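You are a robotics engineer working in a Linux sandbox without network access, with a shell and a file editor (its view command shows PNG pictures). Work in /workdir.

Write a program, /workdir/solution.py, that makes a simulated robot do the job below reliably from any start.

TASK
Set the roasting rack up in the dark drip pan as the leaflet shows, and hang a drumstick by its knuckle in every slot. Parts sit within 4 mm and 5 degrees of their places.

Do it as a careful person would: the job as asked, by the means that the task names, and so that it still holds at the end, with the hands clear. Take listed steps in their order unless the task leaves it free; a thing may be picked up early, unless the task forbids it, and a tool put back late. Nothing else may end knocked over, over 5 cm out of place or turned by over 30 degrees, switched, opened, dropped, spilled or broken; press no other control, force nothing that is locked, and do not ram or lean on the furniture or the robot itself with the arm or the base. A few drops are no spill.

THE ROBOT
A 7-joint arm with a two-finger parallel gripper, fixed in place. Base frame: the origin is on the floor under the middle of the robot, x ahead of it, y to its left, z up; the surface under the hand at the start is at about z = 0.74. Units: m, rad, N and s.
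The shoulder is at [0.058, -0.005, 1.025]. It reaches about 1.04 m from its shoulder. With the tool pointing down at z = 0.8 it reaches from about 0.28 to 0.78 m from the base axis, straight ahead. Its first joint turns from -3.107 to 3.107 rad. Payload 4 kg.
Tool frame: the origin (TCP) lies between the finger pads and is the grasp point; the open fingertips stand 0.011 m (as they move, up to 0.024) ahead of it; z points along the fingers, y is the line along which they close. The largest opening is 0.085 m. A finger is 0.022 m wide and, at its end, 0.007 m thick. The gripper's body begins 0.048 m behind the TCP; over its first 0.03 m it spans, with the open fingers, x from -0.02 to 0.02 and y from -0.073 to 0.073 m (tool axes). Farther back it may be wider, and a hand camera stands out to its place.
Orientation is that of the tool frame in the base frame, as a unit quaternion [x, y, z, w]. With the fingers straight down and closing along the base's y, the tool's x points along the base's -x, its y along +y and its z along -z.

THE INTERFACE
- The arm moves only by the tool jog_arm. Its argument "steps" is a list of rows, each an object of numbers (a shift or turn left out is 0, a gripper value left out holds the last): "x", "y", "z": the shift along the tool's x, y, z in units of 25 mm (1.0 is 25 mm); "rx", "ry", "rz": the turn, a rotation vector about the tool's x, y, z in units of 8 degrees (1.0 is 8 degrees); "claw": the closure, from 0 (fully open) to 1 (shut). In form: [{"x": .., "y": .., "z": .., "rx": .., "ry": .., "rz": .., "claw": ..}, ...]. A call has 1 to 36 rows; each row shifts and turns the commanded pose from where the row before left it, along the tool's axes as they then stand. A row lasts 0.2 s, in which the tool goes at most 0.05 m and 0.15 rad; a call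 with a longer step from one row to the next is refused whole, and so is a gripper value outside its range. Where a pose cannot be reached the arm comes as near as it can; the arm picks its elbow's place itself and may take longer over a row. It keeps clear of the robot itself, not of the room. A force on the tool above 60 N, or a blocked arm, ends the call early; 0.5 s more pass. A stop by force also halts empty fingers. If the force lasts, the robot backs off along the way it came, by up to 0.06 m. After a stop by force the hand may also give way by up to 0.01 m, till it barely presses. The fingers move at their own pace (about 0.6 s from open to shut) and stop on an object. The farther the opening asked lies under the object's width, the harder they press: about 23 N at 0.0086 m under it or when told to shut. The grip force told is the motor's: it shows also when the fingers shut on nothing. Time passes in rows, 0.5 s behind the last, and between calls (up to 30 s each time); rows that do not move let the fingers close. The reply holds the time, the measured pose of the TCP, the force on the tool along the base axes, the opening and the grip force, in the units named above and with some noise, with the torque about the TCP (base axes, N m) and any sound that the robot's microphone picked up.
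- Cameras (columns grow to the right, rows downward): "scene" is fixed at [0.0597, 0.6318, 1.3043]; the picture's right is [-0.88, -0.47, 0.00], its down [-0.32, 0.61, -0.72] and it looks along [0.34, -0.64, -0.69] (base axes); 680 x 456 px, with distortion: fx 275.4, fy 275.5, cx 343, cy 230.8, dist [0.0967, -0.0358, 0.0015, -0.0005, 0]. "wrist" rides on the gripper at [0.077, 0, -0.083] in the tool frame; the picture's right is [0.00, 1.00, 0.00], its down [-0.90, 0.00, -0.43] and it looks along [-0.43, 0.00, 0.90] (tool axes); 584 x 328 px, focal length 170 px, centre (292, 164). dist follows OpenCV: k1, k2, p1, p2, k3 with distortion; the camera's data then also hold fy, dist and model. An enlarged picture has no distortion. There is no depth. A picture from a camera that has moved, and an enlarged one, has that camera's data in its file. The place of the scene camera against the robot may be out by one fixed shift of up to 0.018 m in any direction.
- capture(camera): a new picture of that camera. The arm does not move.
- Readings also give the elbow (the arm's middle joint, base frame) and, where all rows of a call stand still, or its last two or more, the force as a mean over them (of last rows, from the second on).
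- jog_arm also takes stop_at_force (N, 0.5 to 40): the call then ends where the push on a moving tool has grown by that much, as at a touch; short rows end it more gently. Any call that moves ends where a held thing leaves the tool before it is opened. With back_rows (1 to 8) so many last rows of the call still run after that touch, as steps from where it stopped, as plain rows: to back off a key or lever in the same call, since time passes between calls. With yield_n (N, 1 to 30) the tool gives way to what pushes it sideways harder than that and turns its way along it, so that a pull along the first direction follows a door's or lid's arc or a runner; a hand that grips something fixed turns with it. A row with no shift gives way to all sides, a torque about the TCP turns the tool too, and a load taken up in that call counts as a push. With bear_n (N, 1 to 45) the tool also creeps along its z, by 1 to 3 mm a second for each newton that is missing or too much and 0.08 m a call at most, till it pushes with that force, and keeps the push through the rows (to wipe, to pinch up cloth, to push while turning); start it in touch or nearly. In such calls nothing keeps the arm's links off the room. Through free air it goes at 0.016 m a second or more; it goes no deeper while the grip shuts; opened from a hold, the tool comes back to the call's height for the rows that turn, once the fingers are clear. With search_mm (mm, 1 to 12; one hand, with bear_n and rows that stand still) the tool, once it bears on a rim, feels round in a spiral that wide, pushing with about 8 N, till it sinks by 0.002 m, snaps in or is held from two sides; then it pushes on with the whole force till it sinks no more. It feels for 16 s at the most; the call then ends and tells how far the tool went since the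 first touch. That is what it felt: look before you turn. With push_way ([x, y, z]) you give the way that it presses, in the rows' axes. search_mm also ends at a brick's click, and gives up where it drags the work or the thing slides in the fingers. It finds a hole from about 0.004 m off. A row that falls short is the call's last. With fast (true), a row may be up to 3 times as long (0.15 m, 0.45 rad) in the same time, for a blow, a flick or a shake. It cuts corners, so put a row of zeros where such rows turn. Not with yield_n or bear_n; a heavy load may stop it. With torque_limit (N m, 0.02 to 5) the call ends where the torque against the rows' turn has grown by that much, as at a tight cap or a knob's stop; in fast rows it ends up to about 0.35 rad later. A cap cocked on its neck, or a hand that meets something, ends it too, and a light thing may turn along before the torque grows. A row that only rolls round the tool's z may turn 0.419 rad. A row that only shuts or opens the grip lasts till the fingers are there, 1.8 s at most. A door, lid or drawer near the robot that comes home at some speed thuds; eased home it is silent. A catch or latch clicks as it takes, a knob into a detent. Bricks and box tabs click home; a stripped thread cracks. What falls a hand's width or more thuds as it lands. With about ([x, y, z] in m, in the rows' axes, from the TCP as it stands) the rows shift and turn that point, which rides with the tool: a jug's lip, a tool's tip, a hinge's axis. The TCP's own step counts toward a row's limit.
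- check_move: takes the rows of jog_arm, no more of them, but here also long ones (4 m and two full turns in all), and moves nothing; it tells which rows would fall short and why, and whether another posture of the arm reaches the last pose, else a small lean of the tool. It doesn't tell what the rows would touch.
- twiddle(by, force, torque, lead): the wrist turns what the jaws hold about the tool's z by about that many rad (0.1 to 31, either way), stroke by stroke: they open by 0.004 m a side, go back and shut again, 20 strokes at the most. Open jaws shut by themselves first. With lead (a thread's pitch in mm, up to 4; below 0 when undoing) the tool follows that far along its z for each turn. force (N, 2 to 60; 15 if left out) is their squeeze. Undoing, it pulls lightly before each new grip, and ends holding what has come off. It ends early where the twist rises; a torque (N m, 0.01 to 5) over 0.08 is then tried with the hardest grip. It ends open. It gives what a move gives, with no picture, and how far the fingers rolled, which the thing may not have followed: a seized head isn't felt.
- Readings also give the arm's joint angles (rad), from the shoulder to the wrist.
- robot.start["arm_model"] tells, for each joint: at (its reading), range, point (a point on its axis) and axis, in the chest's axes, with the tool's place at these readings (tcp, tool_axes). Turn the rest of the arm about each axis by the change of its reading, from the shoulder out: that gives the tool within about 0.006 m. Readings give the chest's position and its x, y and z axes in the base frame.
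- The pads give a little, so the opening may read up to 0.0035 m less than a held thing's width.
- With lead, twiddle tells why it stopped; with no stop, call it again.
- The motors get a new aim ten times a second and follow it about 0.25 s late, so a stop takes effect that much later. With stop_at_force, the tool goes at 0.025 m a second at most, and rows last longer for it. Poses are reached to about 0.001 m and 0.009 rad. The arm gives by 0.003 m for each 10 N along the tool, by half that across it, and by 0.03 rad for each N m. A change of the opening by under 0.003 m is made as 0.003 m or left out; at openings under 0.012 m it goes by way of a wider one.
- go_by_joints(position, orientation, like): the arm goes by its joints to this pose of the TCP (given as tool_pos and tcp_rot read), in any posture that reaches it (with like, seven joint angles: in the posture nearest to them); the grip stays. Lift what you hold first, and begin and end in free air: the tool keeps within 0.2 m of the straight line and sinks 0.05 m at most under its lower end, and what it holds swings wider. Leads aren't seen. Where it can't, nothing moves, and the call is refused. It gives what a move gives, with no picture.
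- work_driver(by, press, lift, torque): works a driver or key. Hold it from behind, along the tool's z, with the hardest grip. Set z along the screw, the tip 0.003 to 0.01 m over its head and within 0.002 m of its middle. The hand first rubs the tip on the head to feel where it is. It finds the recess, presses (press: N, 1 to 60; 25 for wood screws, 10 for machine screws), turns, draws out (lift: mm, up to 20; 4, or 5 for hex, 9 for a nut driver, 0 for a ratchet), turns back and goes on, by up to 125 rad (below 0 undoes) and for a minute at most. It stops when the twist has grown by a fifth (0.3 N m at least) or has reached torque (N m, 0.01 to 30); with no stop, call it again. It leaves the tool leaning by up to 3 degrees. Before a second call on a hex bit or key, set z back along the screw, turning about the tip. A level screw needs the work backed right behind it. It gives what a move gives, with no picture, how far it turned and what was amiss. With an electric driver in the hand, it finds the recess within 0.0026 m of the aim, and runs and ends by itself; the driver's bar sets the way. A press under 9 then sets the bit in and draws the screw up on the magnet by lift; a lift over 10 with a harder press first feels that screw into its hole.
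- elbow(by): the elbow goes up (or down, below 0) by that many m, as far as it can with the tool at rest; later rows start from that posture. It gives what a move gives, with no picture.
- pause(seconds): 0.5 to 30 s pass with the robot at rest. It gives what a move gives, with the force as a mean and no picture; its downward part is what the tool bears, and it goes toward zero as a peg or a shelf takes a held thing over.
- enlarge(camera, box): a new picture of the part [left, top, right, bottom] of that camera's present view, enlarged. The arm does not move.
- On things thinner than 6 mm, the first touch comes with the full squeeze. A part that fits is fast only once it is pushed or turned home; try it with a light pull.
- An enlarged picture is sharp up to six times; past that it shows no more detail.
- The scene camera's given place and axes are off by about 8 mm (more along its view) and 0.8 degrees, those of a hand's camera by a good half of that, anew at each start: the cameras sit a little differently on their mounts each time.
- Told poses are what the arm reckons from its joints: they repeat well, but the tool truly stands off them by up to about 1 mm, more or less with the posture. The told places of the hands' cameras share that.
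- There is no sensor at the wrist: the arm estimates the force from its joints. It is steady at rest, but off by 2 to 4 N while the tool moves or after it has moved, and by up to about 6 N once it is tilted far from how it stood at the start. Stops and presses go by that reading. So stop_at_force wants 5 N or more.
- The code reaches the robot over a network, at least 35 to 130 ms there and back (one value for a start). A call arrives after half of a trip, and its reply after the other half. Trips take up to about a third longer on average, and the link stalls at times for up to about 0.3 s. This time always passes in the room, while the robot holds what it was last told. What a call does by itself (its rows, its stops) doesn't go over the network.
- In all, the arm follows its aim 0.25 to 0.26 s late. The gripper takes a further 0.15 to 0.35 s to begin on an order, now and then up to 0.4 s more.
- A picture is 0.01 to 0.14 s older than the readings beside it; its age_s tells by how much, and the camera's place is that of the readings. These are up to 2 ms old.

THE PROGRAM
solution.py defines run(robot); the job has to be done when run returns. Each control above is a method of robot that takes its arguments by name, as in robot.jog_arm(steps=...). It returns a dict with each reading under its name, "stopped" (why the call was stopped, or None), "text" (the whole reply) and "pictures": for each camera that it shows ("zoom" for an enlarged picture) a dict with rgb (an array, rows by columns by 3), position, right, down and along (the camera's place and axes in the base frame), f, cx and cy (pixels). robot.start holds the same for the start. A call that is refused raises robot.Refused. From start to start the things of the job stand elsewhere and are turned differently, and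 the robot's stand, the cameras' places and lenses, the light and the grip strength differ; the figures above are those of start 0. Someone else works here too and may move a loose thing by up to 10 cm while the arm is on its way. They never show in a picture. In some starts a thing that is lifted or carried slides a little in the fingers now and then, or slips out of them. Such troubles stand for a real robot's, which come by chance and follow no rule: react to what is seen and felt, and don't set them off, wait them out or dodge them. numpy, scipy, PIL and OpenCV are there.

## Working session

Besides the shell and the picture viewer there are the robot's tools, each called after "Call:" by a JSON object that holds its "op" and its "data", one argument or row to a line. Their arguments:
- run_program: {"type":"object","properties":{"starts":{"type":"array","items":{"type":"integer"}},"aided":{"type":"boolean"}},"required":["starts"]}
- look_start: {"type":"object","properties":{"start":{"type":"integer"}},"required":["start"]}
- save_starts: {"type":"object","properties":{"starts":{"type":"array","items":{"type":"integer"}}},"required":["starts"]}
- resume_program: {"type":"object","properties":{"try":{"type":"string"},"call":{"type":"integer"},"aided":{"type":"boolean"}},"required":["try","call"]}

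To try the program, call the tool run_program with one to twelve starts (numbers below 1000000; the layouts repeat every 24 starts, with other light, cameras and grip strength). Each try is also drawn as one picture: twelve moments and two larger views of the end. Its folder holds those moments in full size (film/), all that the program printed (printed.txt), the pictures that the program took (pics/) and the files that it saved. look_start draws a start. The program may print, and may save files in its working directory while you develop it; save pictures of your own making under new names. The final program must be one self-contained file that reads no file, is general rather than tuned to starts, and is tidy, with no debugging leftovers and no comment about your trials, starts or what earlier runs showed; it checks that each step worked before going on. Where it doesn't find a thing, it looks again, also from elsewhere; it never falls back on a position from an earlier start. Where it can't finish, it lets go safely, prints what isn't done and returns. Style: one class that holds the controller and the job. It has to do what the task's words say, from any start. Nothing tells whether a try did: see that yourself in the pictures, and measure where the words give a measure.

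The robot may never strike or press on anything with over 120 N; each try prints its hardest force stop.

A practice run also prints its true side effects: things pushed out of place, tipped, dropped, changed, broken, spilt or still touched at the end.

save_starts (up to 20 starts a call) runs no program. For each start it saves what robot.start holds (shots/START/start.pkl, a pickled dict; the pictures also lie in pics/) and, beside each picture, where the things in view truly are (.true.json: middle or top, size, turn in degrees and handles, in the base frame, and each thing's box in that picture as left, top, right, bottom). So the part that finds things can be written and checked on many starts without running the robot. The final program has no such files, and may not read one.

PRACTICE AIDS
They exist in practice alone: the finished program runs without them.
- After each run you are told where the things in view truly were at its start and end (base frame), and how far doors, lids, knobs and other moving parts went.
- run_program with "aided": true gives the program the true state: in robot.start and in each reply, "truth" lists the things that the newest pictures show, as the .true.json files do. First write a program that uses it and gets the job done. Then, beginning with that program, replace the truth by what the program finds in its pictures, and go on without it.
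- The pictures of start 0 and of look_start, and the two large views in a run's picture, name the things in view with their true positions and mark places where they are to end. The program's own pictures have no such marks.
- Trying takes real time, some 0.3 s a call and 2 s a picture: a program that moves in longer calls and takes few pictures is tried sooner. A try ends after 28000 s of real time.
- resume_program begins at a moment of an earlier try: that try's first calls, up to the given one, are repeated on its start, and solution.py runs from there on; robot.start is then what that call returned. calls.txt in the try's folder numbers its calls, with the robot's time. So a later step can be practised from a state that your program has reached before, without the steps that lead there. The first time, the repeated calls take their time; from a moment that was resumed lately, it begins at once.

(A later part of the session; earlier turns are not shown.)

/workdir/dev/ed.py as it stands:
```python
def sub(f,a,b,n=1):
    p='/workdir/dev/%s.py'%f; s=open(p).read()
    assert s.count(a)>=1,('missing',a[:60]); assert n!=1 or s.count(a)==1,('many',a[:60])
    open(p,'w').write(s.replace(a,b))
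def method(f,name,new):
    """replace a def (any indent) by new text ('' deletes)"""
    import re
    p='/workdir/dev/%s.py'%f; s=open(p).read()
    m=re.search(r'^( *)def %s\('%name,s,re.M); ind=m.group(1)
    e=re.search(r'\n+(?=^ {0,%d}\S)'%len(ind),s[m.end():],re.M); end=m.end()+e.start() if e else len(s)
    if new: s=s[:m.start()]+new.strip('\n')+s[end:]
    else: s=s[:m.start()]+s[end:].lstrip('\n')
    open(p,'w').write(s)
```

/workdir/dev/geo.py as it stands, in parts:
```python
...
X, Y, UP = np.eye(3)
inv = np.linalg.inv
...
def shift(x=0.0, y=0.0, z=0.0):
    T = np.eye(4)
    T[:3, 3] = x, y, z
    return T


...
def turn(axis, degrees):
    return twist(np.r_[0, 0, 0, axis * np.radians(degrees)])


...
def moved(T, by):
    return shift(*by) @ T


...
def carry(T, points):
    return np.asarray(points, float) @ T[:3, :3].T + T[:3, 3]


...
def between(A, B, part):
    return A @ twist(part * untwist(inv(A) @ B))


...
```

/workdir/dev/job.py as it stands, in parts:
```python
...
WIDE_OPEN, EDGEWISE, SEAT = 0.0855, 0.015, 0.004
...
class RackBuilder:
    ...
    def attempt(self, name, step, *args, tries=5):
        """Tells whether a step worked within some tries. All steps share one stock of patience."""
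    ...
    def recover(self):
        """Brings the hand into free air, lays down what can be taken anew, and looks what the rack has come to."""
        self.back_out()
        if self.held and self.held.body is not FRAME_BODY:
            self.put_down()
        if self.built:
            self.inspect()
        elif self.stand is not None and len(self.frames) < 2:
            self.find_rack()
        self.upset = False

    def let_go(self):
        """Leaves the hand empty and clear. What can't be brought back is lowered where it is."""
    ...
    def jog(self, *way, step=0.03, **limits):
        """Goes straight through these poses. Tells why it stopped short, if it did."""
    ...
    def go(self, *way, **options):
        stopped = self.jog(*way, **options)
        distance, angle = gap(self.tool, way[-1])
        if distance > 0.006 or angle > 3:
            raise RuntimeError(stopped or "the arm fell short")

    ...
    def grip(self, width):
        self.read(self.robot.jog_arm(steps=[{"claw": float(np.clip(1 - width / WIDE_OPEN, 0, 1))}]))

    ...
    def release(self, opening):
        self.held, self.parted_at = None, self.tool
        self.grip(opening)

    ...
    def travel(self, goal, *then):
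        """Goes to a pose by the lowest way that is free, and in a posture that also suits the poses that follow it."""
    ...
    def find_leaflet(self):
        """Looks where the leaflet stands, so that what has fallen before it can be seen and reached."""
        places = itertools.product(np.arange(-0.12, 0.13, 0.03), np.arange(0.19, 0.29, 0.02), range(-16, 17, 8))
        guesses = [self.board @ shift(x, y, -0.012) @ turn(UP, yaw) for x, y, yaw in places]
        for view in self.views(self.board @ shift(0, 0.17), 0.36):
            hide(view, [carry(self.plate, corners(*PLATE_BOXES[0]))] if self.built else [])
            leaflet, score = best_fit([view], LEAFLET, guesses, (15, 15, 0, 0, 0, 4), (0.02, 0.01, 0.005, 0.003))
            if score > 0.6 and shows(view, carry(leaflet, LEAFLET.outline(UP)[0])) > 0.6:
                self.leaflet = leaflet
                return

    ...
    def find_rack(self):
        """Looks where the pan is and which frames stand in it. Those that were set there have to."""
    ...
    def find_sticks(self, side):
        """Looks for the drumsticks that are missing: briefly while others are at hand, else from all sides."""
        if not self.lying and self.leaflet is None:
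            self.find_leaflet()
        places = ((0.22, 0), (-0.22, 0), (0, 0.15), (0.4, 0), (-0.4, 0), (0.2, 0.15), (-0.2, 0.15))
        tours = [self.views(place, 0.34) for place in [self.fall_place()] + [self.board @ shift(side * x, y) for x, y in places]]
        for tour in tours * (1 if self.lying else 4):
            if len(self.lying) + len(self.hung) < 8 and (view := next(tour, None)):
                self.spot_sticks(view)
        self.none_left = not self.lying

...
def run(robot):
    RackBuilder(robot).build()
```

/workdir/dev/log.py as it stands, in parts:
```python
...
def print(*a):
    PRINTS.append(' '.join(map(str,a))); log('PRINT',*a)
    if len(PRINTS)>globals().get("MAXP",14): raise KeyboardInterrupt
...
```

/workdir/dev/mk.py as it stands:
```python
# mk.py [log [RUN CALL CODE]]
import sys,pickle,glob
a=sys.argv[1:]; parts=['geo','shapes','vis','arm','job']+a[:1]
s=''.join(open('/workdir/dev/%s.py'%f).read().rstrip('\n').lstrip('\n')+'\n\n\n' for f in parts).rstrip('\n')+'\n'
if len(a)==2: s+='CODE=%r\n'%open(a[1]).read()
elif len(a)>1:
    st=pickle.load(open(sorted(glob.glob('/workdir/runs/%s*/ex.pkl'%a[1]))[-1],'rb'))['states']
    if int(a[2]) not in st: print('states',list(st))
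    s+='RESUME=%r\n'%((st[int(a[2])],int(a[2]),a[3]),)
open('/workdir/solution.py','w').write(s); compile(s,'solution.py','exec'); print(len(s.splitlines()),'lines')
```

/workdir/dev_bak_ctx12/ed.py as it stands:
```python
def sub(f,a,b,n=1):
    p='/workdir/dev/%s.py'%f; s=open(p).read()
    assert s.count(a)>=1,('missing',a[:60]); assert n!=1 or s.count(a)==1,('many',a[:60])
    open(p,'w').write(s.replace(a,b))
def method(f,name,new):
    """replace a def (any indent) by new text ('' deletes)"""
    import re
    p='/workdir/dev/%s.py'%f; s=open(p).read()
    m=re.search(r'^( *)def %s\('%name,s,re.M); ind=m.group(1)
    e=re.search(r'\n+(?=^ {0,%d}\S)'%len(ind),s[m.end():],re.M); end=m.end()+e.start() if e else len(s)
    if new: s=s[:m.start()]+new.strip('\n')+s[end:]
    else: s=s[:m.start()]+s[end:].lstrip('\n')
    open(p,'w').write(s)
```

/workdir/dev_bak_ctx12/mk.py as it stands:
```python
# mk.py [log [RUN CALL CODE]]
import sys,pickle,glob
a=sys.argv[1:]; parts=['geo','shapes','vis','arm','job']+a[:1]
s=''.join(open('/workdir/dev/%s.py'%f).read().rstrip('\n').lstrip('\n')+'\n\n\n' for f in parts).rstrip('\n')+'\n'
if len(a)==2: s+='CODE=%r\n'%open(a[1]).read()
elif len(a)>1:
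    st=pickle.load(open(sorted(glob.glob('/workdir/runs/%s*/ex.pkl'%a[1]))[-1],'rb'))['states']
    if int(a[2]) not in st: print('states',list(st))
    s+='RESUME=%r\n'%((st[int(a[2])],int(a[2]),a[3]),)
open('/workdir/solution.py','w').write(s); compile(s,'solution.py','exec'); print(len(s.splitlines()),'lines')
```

Call:
{"op": "run_program", "data": {
  "starts": [12,13,14,15,16,17],
  "aided": false
}}

```text
start 12: the program ran to its end; ended at 832 s after 483 calls; force stops 0; side effects: none; picture: runs/051_start12/film.png
truly, at the start (base frame, m): dark drip pan middle [0.596, 0.194, 0.767], turned -45.0 degrees; steel leg frame middle [0.833, -0.064, 0.824], turned -45.0 degrees; steel leg frame middle [0.89, -0.008, 0.824], turned -45.0 degrees; slotted steel plate middle [0.313, 0.483, 0.764], turned 157.0 degrees; chicken drumstick middle [0.381, 0.254, 0.77], turned 48.0 degrees; chicken drumstick middle [0.437, 0.302, 0.77], turned 45.0 degrees; chicken drumstick middle [0.487, 0.352, 0.77], turned 40.0 degrees; chicken drumstick middle [0.546, 0.406, 0.77], turned 44.0 degrees; chicken drumstick middle [0.656, -0.023, 0.77], turned -140.0 degrees; chicken drumstick middle [0.7, 0.032, 0.77], turned -134.0 degrees; chicken drumstick middle [0.761, 0.081, 0.77], turned -136.0 degrees; chicken drumstick middle [0.811, 0.132, 0.77], turned -132.0 degrees; green cutting board middle [0.596, 0.194, 0.746], turned -45.0 degrees; drumstick rack leaflet middle [0.797, 0.433, 0.873], turned -55.0 degrees
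truly, at the end (base frame, m): dark drip pan middle [0.596, 0.195, 0.767], turned -46.0 degrees; steel leg frame middle [0.683, 0.28, 0.822], turned -46.0 degrees; steel leg frame middle [0.509, 0.111, 0.822], turned -46.0 degrees; slotted steel plate middle [0.596, 0.195, 0.89], turned 134.0 degrees; chicken drumstick middle [0.511, 0.163, 0.835], turned -45.0 degrees; chicken drumstick middle [0.551, 0.201, 0.834], turned -46.0 degrees; chicken drumstick middle [0.592, 0.241, 0.834], turned -45.0 degrees; chicken drumstick middle [0.632, 0.281, 0.834], turned -46.0 degrees; chicken drumstick middle [0.562, 0.111, 0.835], turned -45.0 degrees; chicken drumstick middle [0.602, 0.149, 0.834], turned -46.0 degrees; chicken drumstick middle [0.642, 0.189, 0.834], turned -46.0 degrees; chicken drumstick middle [0.682, 0.228, 0.834], turned -46.0 degrees; green cutting board middle [0.596, 0.194, 0.746], turned -45.0 degrees; drumstick rack leaflet middle [0.797, 0.433, 0.873], turned -55.0 degrees; frame stand middle [0.863, -0.035, 0.767], turned -45.0 degrees
Done: the rack stands and eight drumsticks hang in it.

start 13: the program ran to its end; ended at 694 s after 430 calls; force stops 0; side effects: none; picture: runs/051_start13/film.png
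truly, at the start (base frame, m): dark drip pan middle [0.523, 0.294, 0.767], turned -45.0 degrees; steel leg frame middle [0.76, 0.036, 0.824], turned -45.0 degrees; steel leg frame middle [0.817, 0.092, 0.824], turned -45.0 degrees; slotted steel plate middle [0.211, 0.614, 0.764], turned -174.0 degrees; chicken drumstick middle [0.308, 0.354, 0.77], turned 48.0 degrees; chicken drumstick middle [0.364, 0.402, 0.77], turned 45.0 degrees; chicken drumstick middle [0.414, 0.452, 0.77], turned 40.0 degrees; chicken drumstick middle [0.473, 0.506, 0.77], turned 44.0 degrees; chicken drumstick middle [0.583, 0.077, 0.77], turned -140.0 degrees; chicken drumstick middle [0.627, 0.132, 0.77], turned -134.0 degrees; chicken drumstick middle [0.688, 0.181, 0.77], turned -136.0 degrees; chicken drumstick middle [0.738, 0.232, 0.77], turned -131.0 degrees; green cutting board middle [0.523, 0.294, 0.746], turned -45.0 degrees
truly, at the end (base frame, m): dark drip pan middle [0.524, 0.294, 0.767], turned -45.0 degrees; steel leg frame middle [0.436, 0.208, 0.822], turned -45.0 degrees; steel leg frame middle [0.611, 0.379, 0.822], turned -45.0 degrees; slotted steel plate middle [0.524, 0.295, 0.89], turned 135.0 degrees; chicken drumstick middle [0.437, 0.263, 0.834], turned -46.0 degrees; chicken drumstick middle [0.478, 0.302, 0.834], turned -46.0 degrees; chicken drumstick middle [0.518, 0.341, 0.834], turned -46.0 degrees; chicken drumstick middle [0.559, 0.38, 0.834], turned -44.0 degrees; chicken drumstick middle [0.49, 0.211, 0.834], turned -45.0 degrees; chicken drumstick middle [0.53, 0.25, 0.834], turned -45.0 degrees; chicken drumstick middle [0.57, 0.289, 0.834], turned -46.0 degrees; chicken drumstick middle [0.609, 0.328, 0.834], turned -45.0 degrees; green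 cutting board middle [0.523, 0.294, 0.746], turned -45.0 degrees; frame stand middle [0.79, 0.066, 0.767], turned -45.0 degrees; drumstick rack leaflet middle [0.75, 0.541, 0.873], turned -34.0 degrees
Done: the rack stands and eight drumsticks hang in it.

start 14: the program ran to its end; ended at 971 s after 558 calls; force stops 0; side effects: none; picture: runs/051_start14/film.png
truly, at the start (base frame, m): dark drip pan middle [0.535, 0.139, 0.767], turned -45.0 degrees; steel leg frame middle [0.774, -0.117, 0.824], turned -45.0 degrees; steel leg frame middle [0.831, -0.06, 0.824], turned -45.0 degrees; slotted steel plate middle [0.228, 0.451, 0.764], turned 53.0 degrees; chicken drumstick middle [0.319, 0.197, 0.77], turned 48.0 degrees; chicken drumstick middle [0.374, 0.245, 0.77], turned 45.0 degrees; chicken drumstick middle [0.424, 0.296, 0.77], turned 41.0 degrees; chicken drumstick middle [0.483, 0.35, 0.77], turned 44.0 degrees; chicken drumstick middle [0.597, -0.077, 0.77], turned -139.0 degrees; chicken drumstick middle [0.64, -0.022, 0.77], turned -133.0 degrees; chicken drumstick middle [0.701, 0.028, 0.77], turned -136.0 degrees; chicken drumstick middle [0.75, 0.079, 0.77], turned -131.0 degrees; green cutting board middle [0.535, 0.139, 0.746], turned -45.0 degrees; drumstick rack leaflet middle [0.775, 0.36, 0.873], turned -33.0 degrees
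truly, at the end (base frame, m): dark drip pan middle [0.534, 0.139, 0.767], turned -45.0 degrees; steel leg frame middle [0.449, 0.053, 0.822], turned -45.0 degrees; steel leg frame middle [0.62, 0.226, 0.822], turned -45.0 degrees; slotted steel plate middle [0.535, 0.139, 0.89], turned 135.0 degrees; chicken drumstick middle [0.451, 0.105, 0.834], turned -44.0 degrees; chicken drumstick middle [0.491, 0.146, 0.834], turned -45.0 degrees; chicken drumstick middle [0.53, 0.186, 0.834], turned -45.0 degrees; chicken drumstick middle [0.569, 0.224, 0.834], turned -44.0 degrees; chicken drumstick middle [0.503, 0.055, 0.834], turned -45.0 degrees; chicken drumstick middle [0.542, 0.094, 0.834], turned -45.0 degrees; chicken drumstick middle [0.581, 0.135, 0.834], turned -45.0 degrees; chicken drumstick middle [0.62, 0.174, 0.834], turned -44.0 degrees; green cutting board middle [0.535, 0.139, 0.746], turned -45.0 degrees; drumstick rack leaflet middle [0.775, 0.36, 0.873], turned -33.0 degrees; frame stand middle [0.804, -0.087, 0.767], turned -45.0 degrees
truly, parts that move: window handle turns from 0 (shut) to 90 (open) degrees: 0 at the start, 0 to 0 on the way, 0 at the end
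Trouble with a drumstick: it slipped out of the fingers
Trouble with a drumstick: it slid in the fingers
Trouble with a drumstick: it slipped out of the fingers
Done: the rack stands and eight drumsticks hang in it.

start 15: the program ran to its end; ended at 736 s after 437 calls; force stops 0; side effects: none; picture: runs/051_start15/film.png
truly, at the start (base frame, m): dark drip pan middle [0.403, 0.277, 0.767], turned -46.0 degrees; steel leg frame middle [0.638, 0.017, 0.824], turned -46.0 degrees; steel leg frame middle [0.696, 0.073, 0.824], turned -46.0 degrees; slotted steel plate middle [0.078, 0.547, 0.764], turned 50.0 degrees; chicken drumstick middle [0.189, 0.339, 0.77], turned 47.0 degrees; chicken drumstick middle [0.245, 0.386, 0.77], turned 44.0 degrees; chicken drumstick middle [0.295, 0.436, 0.77], turned 40.0 degrees; chicken drumstick middle [0.355, 0.489, 0.77], turned 43.0 degrees; chicken drumstick middle [0.461, 0.06, 0.77], turned -140.0 degrees; chicken drumstick middle [0.506, 0.114, 0.77], turned -134.0 degrees; chicken drumstick middle [0.567, 0.163, 0.77], turned -137.0 degrees; chicken drumstick middle [0.618, 0.213, 0.77], turned -132.0 degrees; frame stand middle [0.668, 0.046, 0.767], turned -46.0 degrees; green cutting board middle [0.403, 0.277, 0.746], turned -46.0 degrees
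truly, at the end (base frame, m): dark drip pan middle [0.403, 0.277, 0.767], turned -46.0 degrees; steel leg frame middle [0.316, 0.192, 0.822], turned -46.0 degrees; steel leg frame middle [0.491, 0.362, 0.822], turned -46.0 degrees; slotted steel plate middle [0.404, 0.278, 0.89], turned 134.0 degrees; chicken drumstick middle [0.319, 0.246, 0.834], turned -46.0 degrees; chicken drumstick middle [0.358, 0.285, 0.834], turned -46.0 degrees; chicken drumstick middle [0.4, 0.324, 0.834], turned -46.0 degrees; chicken drumstick middle [0.439, 0.363, 0.834], turned -46.0 degrees; chicken drumstick middle [0.371, 0.193, 0.834], turned -45.0 degrees; chicken drumstick middle [0.411, 0.233, 0.834], turned -46.0 degrees; chicken drumstick middle [0.451, 0.272, 0.834], turned -46.0 degrees; chicken drumstick middle [0.49, 0.312, 0.834], turned -46.0 degrees; green cutting board middle [0.403, 0.277, 0.746], turned -46.0 degrees; frame stand middle [0.668, 0.046, 0.767], turned -46.0 degrees; drumstick rack leaflet middle [0.695, 0.46, 0.873], turned -48.0 degrees
Done: the rack stands and eight drumsticks hang in it.

start 16: the program ran to its end; ended at 285 s after 111 calls; force stops 0; side effects: none; picture: runs/051_start16/film.png
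truly, at the start (base frame, m): dark drip pan middle [0.512, 0.31, 0.767], turned -44.0 degrees; steel leg frame middle [0.755, 0.058, 0.824], turned -44.0 degrees; steel leg frame middle [0.811, 0.115, 0.824], turned -44.0 degrees; slotted steel plate middle [0.205, 0.598, 0.764], turned 100.0 degrees; chicken drumstick middle [0.296, 0.365, 0.77], turned 49.0 degrees; chicken drumstick middle [0.35, 0.414, 0.77], turned 46.0 degrees; chicken drumstick middle [0.399, 0.466, 0.77], turned 41.0 degrees; chicken drumstick middle [0.457, 0.521, 0.77], turned 45.0 degrees; chicken drumstick middle [0.577, 0.095, 0.77], turned -139.0 degrees; chicken drumstick middle [0.62, 0.15, 0.77], turned -133.0 degrees; chicken drumstick middle [0.68, 0.202, 0.77], turned -135.0 degrees; chicken drumstick middle [0.728, 0.253, 0.77], turned -130.0 degrees; green cutting board middle [0.512, 0.31, 0.746], turned -44.0 degrees
truly, at the end (base frame, m): dark drip pan middle [0.512, 0.31, 0.767], turned -44.0 degrees; steel leg frame middle [0.755, 0.058, 0.824], turned -44.0 degrees; steel leg frame middle [0.645, 0.488, 0.775], turned -44.0 degrees; slotted steel plate middle [0.205, 0.598, 0.764], turned 100.0 degrees; chicken drumstick middle [0.296, 0.365, 0.77], turned 49.0 degrees; chicken drumstick middle [0.35, 0.414, 0.77], turned 46.0 degrees; chicken drumstick middle [0.399, 0.466, 0.77], turned 41.0 degrees; chicken drumstick middle [0.457, 0.521, 0.77], turned 45.0 degrees; chicken drumstick middle [0.577, 0.095, 0.77], turned -139.0 degrees; chicken drumstick middle [0.62, 0.15, 0.77], turned -133.0 degrees; chicken drumstick middle [0.68, 0.202, 0.77], turned -135.0 degrees; chicken drumstick middle [0.728, 0.253, 0.77], turned -130.0 degrees; drumstick rack leaflet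 middle [0.735, 0.568, 0.873], turned -44.0 degrees; green cutting board middle [0.512, 0.31, 0.746], turned -44.0 degrees; frame stand middle [0.784, 0.088, 0.767], turned -44.0 degrees
Trouble with the far frame: it slipped out of the fingers
Trouble with the far frame: no frame is in reach
Trouble with the far frame: no frame is in reach
Trouble with the far frame: no frame is in reach
Trouble with the far frame: no frame is in reach
Not done: the far frame and all that follows it.

start 17: the program ran to its end; ended at 749 s after 456 calls; force stops 0; side effects: none; picture: runs/051_start17/film.png
truly, at the start (base frame, m): dark drip pan middle [0.469, 0.203, 0.767], turned -45.0 degrees; steel leg frame middle [0.707, -0.054, 0.824], turned -45.0 degrees; steel leg frame middle [0.764, 0.003, 0.824], turned -45.0 degrees; slotted steel plate middle [0.196, 0.536, 0.764], turned 127.0 degrees; chicken drumstick middle [0.253, 0.262, 0.77], turned 48.0 degrees; chicken drumstick middle [0.309, 0.31, 0.77], turned 45.0 degrees; chicken drumstick middle [0.358, 0.361, 0.77], turned 40.0 degrees; chicken drumstick middle [0.417, 0.415, 0.77], turned 44.0 degrees; chicken drumstick middle [0.529, -0.013, 0.77], turned -140.0 degrees; chicken drumstick middle [0.573, 0.041, 0.77], turned -134.0 degrees; chicken drumstick middle [0.634, 0.091, 0.77], turned -136.0 degrees; chicken drumstick middle [0.684, 0.142, 0.77], turned -131.0 degrees; green cutting board middle [0.469, 0.203, 0.746], turned -45.0 degrees; frame stand middle [0.737, -0.024, 0.767], turned -45.0 degrees
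truly, at the end (base frame, m): dark drip pan middle [0.468, 0.203, 0.767], turned -45.0 degrees; steel leg frame middle [0.382, 0.117, 0.822], turned -45.0 degrees; steel leg frame middle [0.555, 0.289, 0.822], turned -45.0 degrees; slotted steel plate middle [0.47, 0.204, 0.89], turned 135.0 degrees; chicken drumstick middle [0.384, 0.17, 0.834], turned -45.0 degrees; chicken drumstick middle [0.425, 0.209, 0.834], turned -45.0 degrees; chicken drumstick middle [0.464, 0.249, 0.834], turned -45.0 degrees; chicken drumstick middle [0.504, 0.289, 0.834], turned -45.0 degrees; chicken drumstick middle [0.435, 0.119, 0.834], turned -44.0 degrees; chicken drumstick middle [0.475, 0.159, 0.834], turned -45.0 degrees; chicken drumstick middle [0.515, 0.197, 0.834], turned -44.0 degrees; chicken drumstick middle [0.555, 0.237, 0.834], turned -46.0 degrees; green cutting board middle [0.469, 0.203, 0.746], turned -45.0 degrees; drumstick rack leaflet middle [0.768, 0.359, 0.873], turned -36.0 degrees; frame stand middle [0.736, -0.025, 0.767], turned -45.0 degrees
Done: the rack stands and eight drumsticks hang in it.
```

View /workdir/runs/051_start16/film.png

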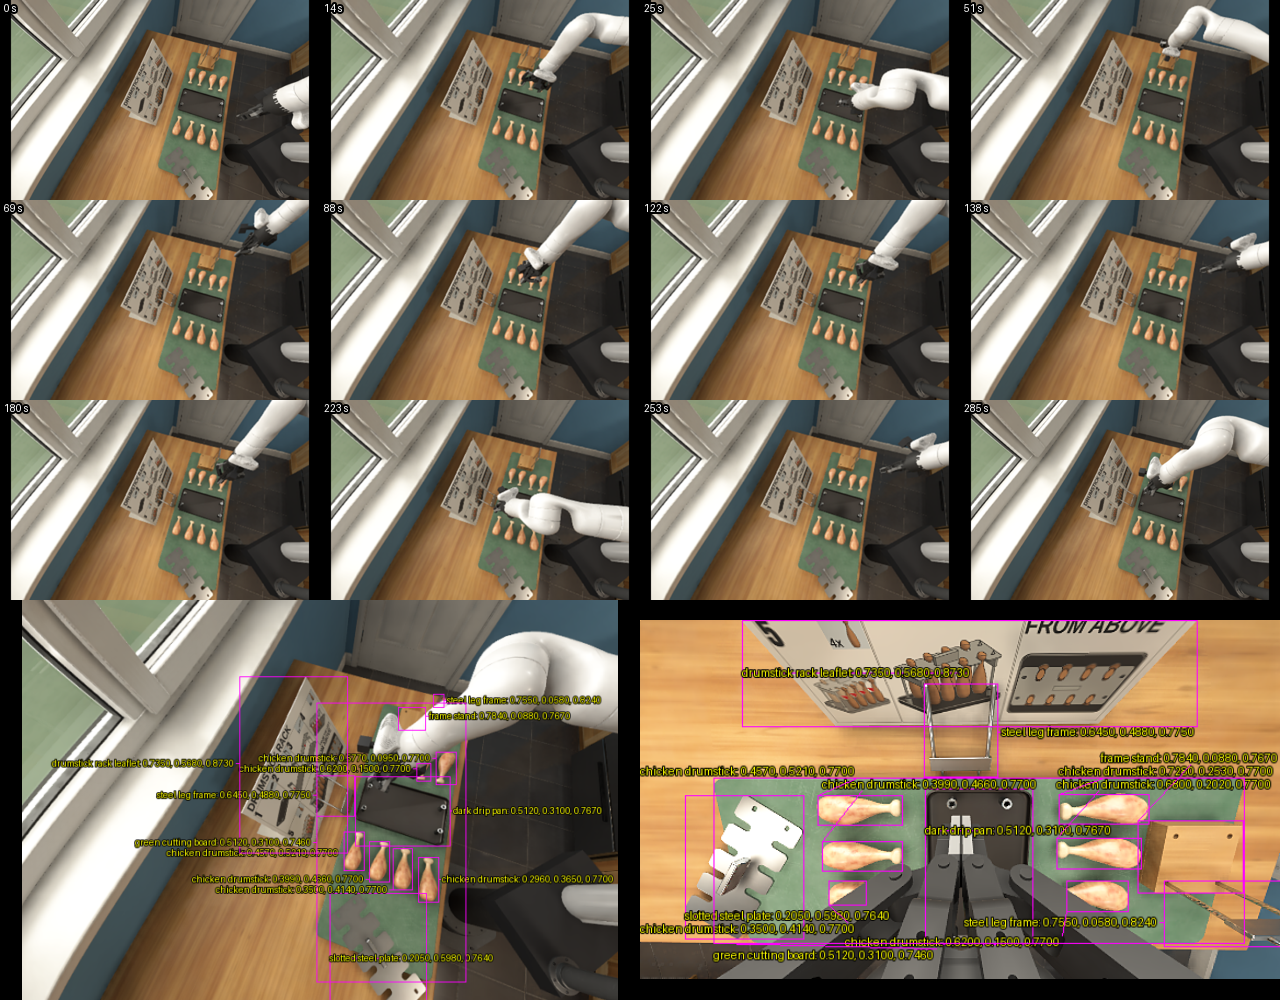

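```bash
cd /workdir; sed -n 14,50p runs/051_start16/calls.txt | cut -c1-170; ls runs/051_start16/pics | grep png | tr '\n' ' '
```

```text
14 29.5 s go_by_joints
15 29.6 s enlarge
16 29.7 s capture
17 36.0 s go_by_joints
18 36.1 s capture
19 45.3 s jog_arm
20 49.5 s go_by_joints
21 49.6 s enlarge
22 50.6 s jog_arm
23 53.0 s jog_arm
24 54.2 s jog_arm
25 55.6 s jog_arm
26 56.8 s go_by_joints
27 59.6 s go_by_joints
28 60.5 s go_by_joints
29 60.6 s capture
30 60.8 s enlarge
31 62.0 s jog_arm
32 65.1 s go_by_joints
33 65.2 s enlarge
34 69.4 s go_by_joints
35 69.5 s capture
36 73.5 s go_by_joints
37 73.5 s capture
38 81.1 s go_by_joints
39 81.2 s capture
40 85.4 s go_by_joints
41 85.5 s capture
42 87.8 s go_by_joints
43 87.9 s capture
44 96.0 s go_by_joints
45 96.1 s enlarge
46 100.3 s go_by_joints
47 100.4 s enlarge
48 108.2 s go_by_joints
49 108.3 s enlarge
50 112.6 s go_by_joints
000_scene.png 000_wrist.png 001_scene.png 004_wrist.png 005_zoom.png 007_zoom.png 008_wrist.png 011_zoom.png 014_zoom.png 017_zoom.png 019_zoom.png 020_wrist.png 023_wrist.png 027_zoom.png 037_wrist.png 038_zoom.png 042_zoom.png 045_wrist.png 047_wrist.png 050_wrist.png 052_wrist.png 055_wrist.png 058_zoom.png 060_zoom.png 063_zoom.png 065_zoom.png 068_zoom.png 070_wrist.png 073_wrist.png 076_wrist.png 078_wrist.png 080_wrist.png 083_zoom.png 085_zoom.png 088_zoom.png 090_zoom.png 093_zoom.png 095_wrist.png 097_wrist.png 100_wrist.png 102_wrist.png 104_wrist.png 107_zoom.png 109_zoom.png 112_zoom.png 114_zoom.png 117_zoom.png 119_wrist.png 121_wrist.png 124_wrist.png 126_wrist.png 128_wrist.png 131_zoom.png 133_zoom.png 135_zoom.png 138_zoom.png 
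```

```bash
cd /workdir; cat dev/t_drop.py; echo ----; cat dev/t_drop2.py; grep -l "the far frame: it slipped\|the near frame: it slipped\|the plate: it slipped" runs/*/log.txt runs/*/printed.txt 2>/dev/null; echo; grep -c "" /dev/null; for r in runs/0{2,3,4}*/; do [ -f $r/log.txt ] && grep -H -B3 "frame: it slipped\|plate: it slipped" $r/log.txt | grep -E "STOP|PRINT" | cut -c1-140; done; df -h /workdir | tail -1
```

```text
rng=np.random.default_rng(int(s.robot.start['pictures']['wrist']['rgb'].sum()))
done=set()
def drop(b,name,part):
    route=plan_route(s.arm,s.joints,posture(s.arm,[b],s.joints)[0],0,True)
    s.travel(between(s.tool,b,part)); log('DROP',name,part,1000*carry(inv(s.pan),s.tool[:3,3]))
    s.release(s.width+0.008); s.robot.pause(seconds=1); s.grip(0.01); s.jog(moved(s.tool,0.06*UP))
    ts=[t for t in s.robot.capture(camera='scene')['truth'] if t['name']==name]
    if ts: t=max(ts,key=lambda t:t['tilt']); print('drop',np.rint(1000*carry(inv(s.pan),t['centre'])),t['tilt'])
    raise RuntimeError('')
h0,p0=s.hold_over_pan,s.seat_plate
def hold(end):
    if end not in done and end==END: done.add(end); drop(s.pan@shift(-0.043,0.02,0.06)@s.held.grasp,'steel leg frame',rng.uniform(0.05,1))
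    h0(end)
def seat():
    if 0 not in done:
        done.add(0); s.go(moved(s.tool,(s.pan[2,3]+0.2-s.tool[2,3])*UP)); drop(s.pan@shift(0,0,.18)@(np.eye(4) if (s.tool@inv(s.held.grasp))[:3,1]@s.pan[:3,1]>0 else turn(UP,180))@s.held.grasp,'slotted steel plate',rng.uniform(0.25,0.9))
    p0()
END=(1,-1)[rng.integers(2)]
s.hold_over_pan,s.seat_plate=hold,seat
ok=all(s.attempt(*a) for a in [("pan", s.survey), ("far", s.set_frame, 1), ("near", s.set_frame, -1), ("plate", s.set_plate)]); s.let_go(); print('OK' if ok else 'FAILED')
----
import __main__
run.__globals__['MAXP']=26
rng=np.random.default_rng(int(s.robot.start['pictures']['wrist']['rgb'].sum()))
n=[0]
def slip():
    n[0]+=1; log('    DROP at',np.rint(1000*carry(inv(s.pan),s.tool[:3,3])),'lean %.0f'%np.degrees(np.arccos(-s.tool[2,2])))
    h=s.held; s.held=None; s.grip(s.width+0.012); s.robot.pause(seconds=1); s.grip(0.0365); s.held=h
    if s.width>0.0385: log('    still held'); return
    s.held=None; s.parted_at=s.tool; raise RuntimeError('(drop)')
sw,go=s.swing,s.go
def swing(q,*a):
    if s.held and s.held.body is SKIN and not a and n[0]<5 and rng.random()<0.13:
        sw(s.joints+(q-s.joints)*rng.uniform(0.05,1)); slip()
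    sw(q,*a)
def go2(*w,**k):
    if s.held and s.held.body is SKIN and n[0]<5 and sys._getframe(1).f_code.co_name=='hang' and rng.random()<0.05:
        go(between(s.tool,w[-1],rng.uniform(.1,.9)),**k); slip()
    go(*w,**k)
s.swing,s.go=swing,go2
s.build()
runs/022_start0/log.txt
runs/022_start8/log.txt
runs/026_start30/log.txt
runs/037_start72/log.txt
runs/039_start80/log.txt
runs/044_start105/log.txt
runs/044_start82/log.txt
runs/047_start123/log.txt
runs/022_start0/printed.txt
runs/022_start8/printed.txt
runs/026_start30/printed.txt
runs/037_start72/printed.txt
runs/039_start80/printed.txt
runs/044_start105/printed.txt
runs/044_start82/printed.txt
runs/047_start123/printed.txt
runs/051_start16/printed.txt

0
runs/022_start0//log.txt-    STOP 161.1 stopped in row 5: the held thing left the tool; the commanded pose is now the measured one 
runs/022_start0//log.txt:PRINT Trouble with the plate: it slipped out of the fingers
runs/022_start8//log.txt-    STOP 87.6 the held thing left the tool; the commanded pose is now the measured one 
runs/022_start8//log.txt:PRINT Trouble with the near frame: it slipped out of the fingers
runs/026_start30//log.txt-    STOP 70.3 stopped in row 4: the held thing left the tool; the commanded pose is now the measured one 
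runs/026_start30//log.txt:PRINT Trouble with the far frame: it slipped out of the fingers
runs/037_start72//log.txt-    STOP 108.2 stopped in row 6: the held thing left the tool; the commanded pose is now the measured one 
runs/037_start72//log.txt:PRINT Trouble with the near frame: it slipped out of the fingers
runs/039_start80//log.txt-    STOP 138.7 the held thing left the tool; the commanded pose is now the measured one 
runs/039_start80//log.txt:PRINT Trouble with the plate: it slipped out of the fingers
runs/042_start81//log.txt-    STOP 187.0 the held thing left the tool; the commanded pose is now the measured one 
runs/042_start81//log.txt:PRINT Trouble with frame: it slipped out of the fingers
runs/042_start81//log.txt-    STOP 307.1 stopped in row 5: the held thing left the tool; the commanded pose is now the measured one 
runs/042_start81//log.txt:PRINT Trouble with frame: it slipped out of the fingers
runs/042_start81//log.txt-    STOP 552.1 stopped in row 5: the held thing left the tool; the commanded pose is now the measured one 
runs/042_start81//log.txt:PRINT Trouble with frame: it slipped out of the fingers
runs/044_start105//log.txt-    STOP 60.4 the held thing left the tool; the commanded pose is now the measured one 
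runs/044_start105//log.txt:PRINT Trouble with the far frame: it slipped out of the fingers
runs/044_start82//log.txt-    STOP 64.0 the held thing left the tool; the commanded pose is now the measured one 
runs/044_start82//log.txt:PRINT Trouble with the far frame: it slipped out of the fingers
runs/047_start123//log.txt-    STOP 169.5 the held thing left the tool; the commanded pose is now the measured one 
runs/047_start123//log.txt:PRINT Trouble with the plate: it slipped out of the fingers
/dev/vda        252G   22G   60G  27% /
```

```bash
cd /workdir; python - <<'E'
import sys; sys.path.insert(0,'/workdir/dev')
from ed import *
sub('job','''        elif self.stand is not None and len(self.frames) < 2:
            self.find_rack()
''','''        elif self.stand is not None:
            if not self.held:
                self.find_leaflet()
            if len(self.frames) < 2:
                self.find_rack()
''')
sub('job','''        """Looks where the leaflet stands, so that what has fallen before it can be seen and reached."""
''','''        """Looks where the leaflet stands, so that what has fallen before it can be seen and reached."""
        if self.leaflet is not None:
            return
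''')
sub('job','''        if not self.lying and self.leaflet is None:
            self.find_leaflet()''','''        if not self.lying:
            self.find_leaflet()''')
E
cat > dev/t_drop3.py <<'E'
run.__globals__['MAXP']=22
rng=np.random.default_rng(int(s.robot.start['pictures']['wrist']['rgb'].sum()))
done=set()
real=any(t['name']=='dark drip pan' and np.hypot(t['centre'][0]-.512,t['centre'][1]-.31)<.003 for t in s.robot.start['truth'])
if real: done={0,1,-1}
def drop(name,how):
    log('DROP',name,how,1000*carry(inv(s.pan),s.tool[:3,3]))
    s.release(s.width+0.008); s.robot.pause(seconds=1); s.grip(0.01); s.way_out=moved(s.tool,0.06*UP)
    raise RuntimeError('(drop)')
h0,p0=s.hold_over_pan,s.seat_plate
def hold(end):
    if end not in done:
        done.add(end); k=rng.integers(5)
        if k<2: s.travel(between(s.tool,s.pan@shift(-0.043,0.02,0.06)@s.held.grasp,rng.uniform(.05,.95)))
        else:
            h0(end)
            if k>2: s.jog(between(s.tool,s.pan@shift(0,end*.122,SEAT+.065)@s.held.grasp,rng.uniform(.3,1)))
        drop('frame',k)
    h0(end)
def seat():
    if 0 not in done:
        done.add(0); s.go(moved(s.tool,(s.pan[2,3]+0.2-s.tool[2,3])*UP))
        b=s.pan@shift(0,0,.18)@(np.eye(4) if (s.tool@inv(s.held.grasp))[:3,1]@s.pan[:3,1]>0 else turn(UP,180))@s.held.grasp
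        part=rng.uniform(0.25,1); s.travel(between(s.tool,b,part)); drop('plate',part)
    return p0()
s.hold_over_pan,s.seat_plate=hold,seat
ok=all(s.attempt(*a) for a in [("pan", s.survey), ("far", s.set_frame, 1), ("near", s.set_frame, -1), ("plate", s.set_plate)]); s.let_go(); print('OK' if ok else 'FAILED')
E
python dev/mk.py log dev/t_drop3.py
```

```text
1709 lines
```

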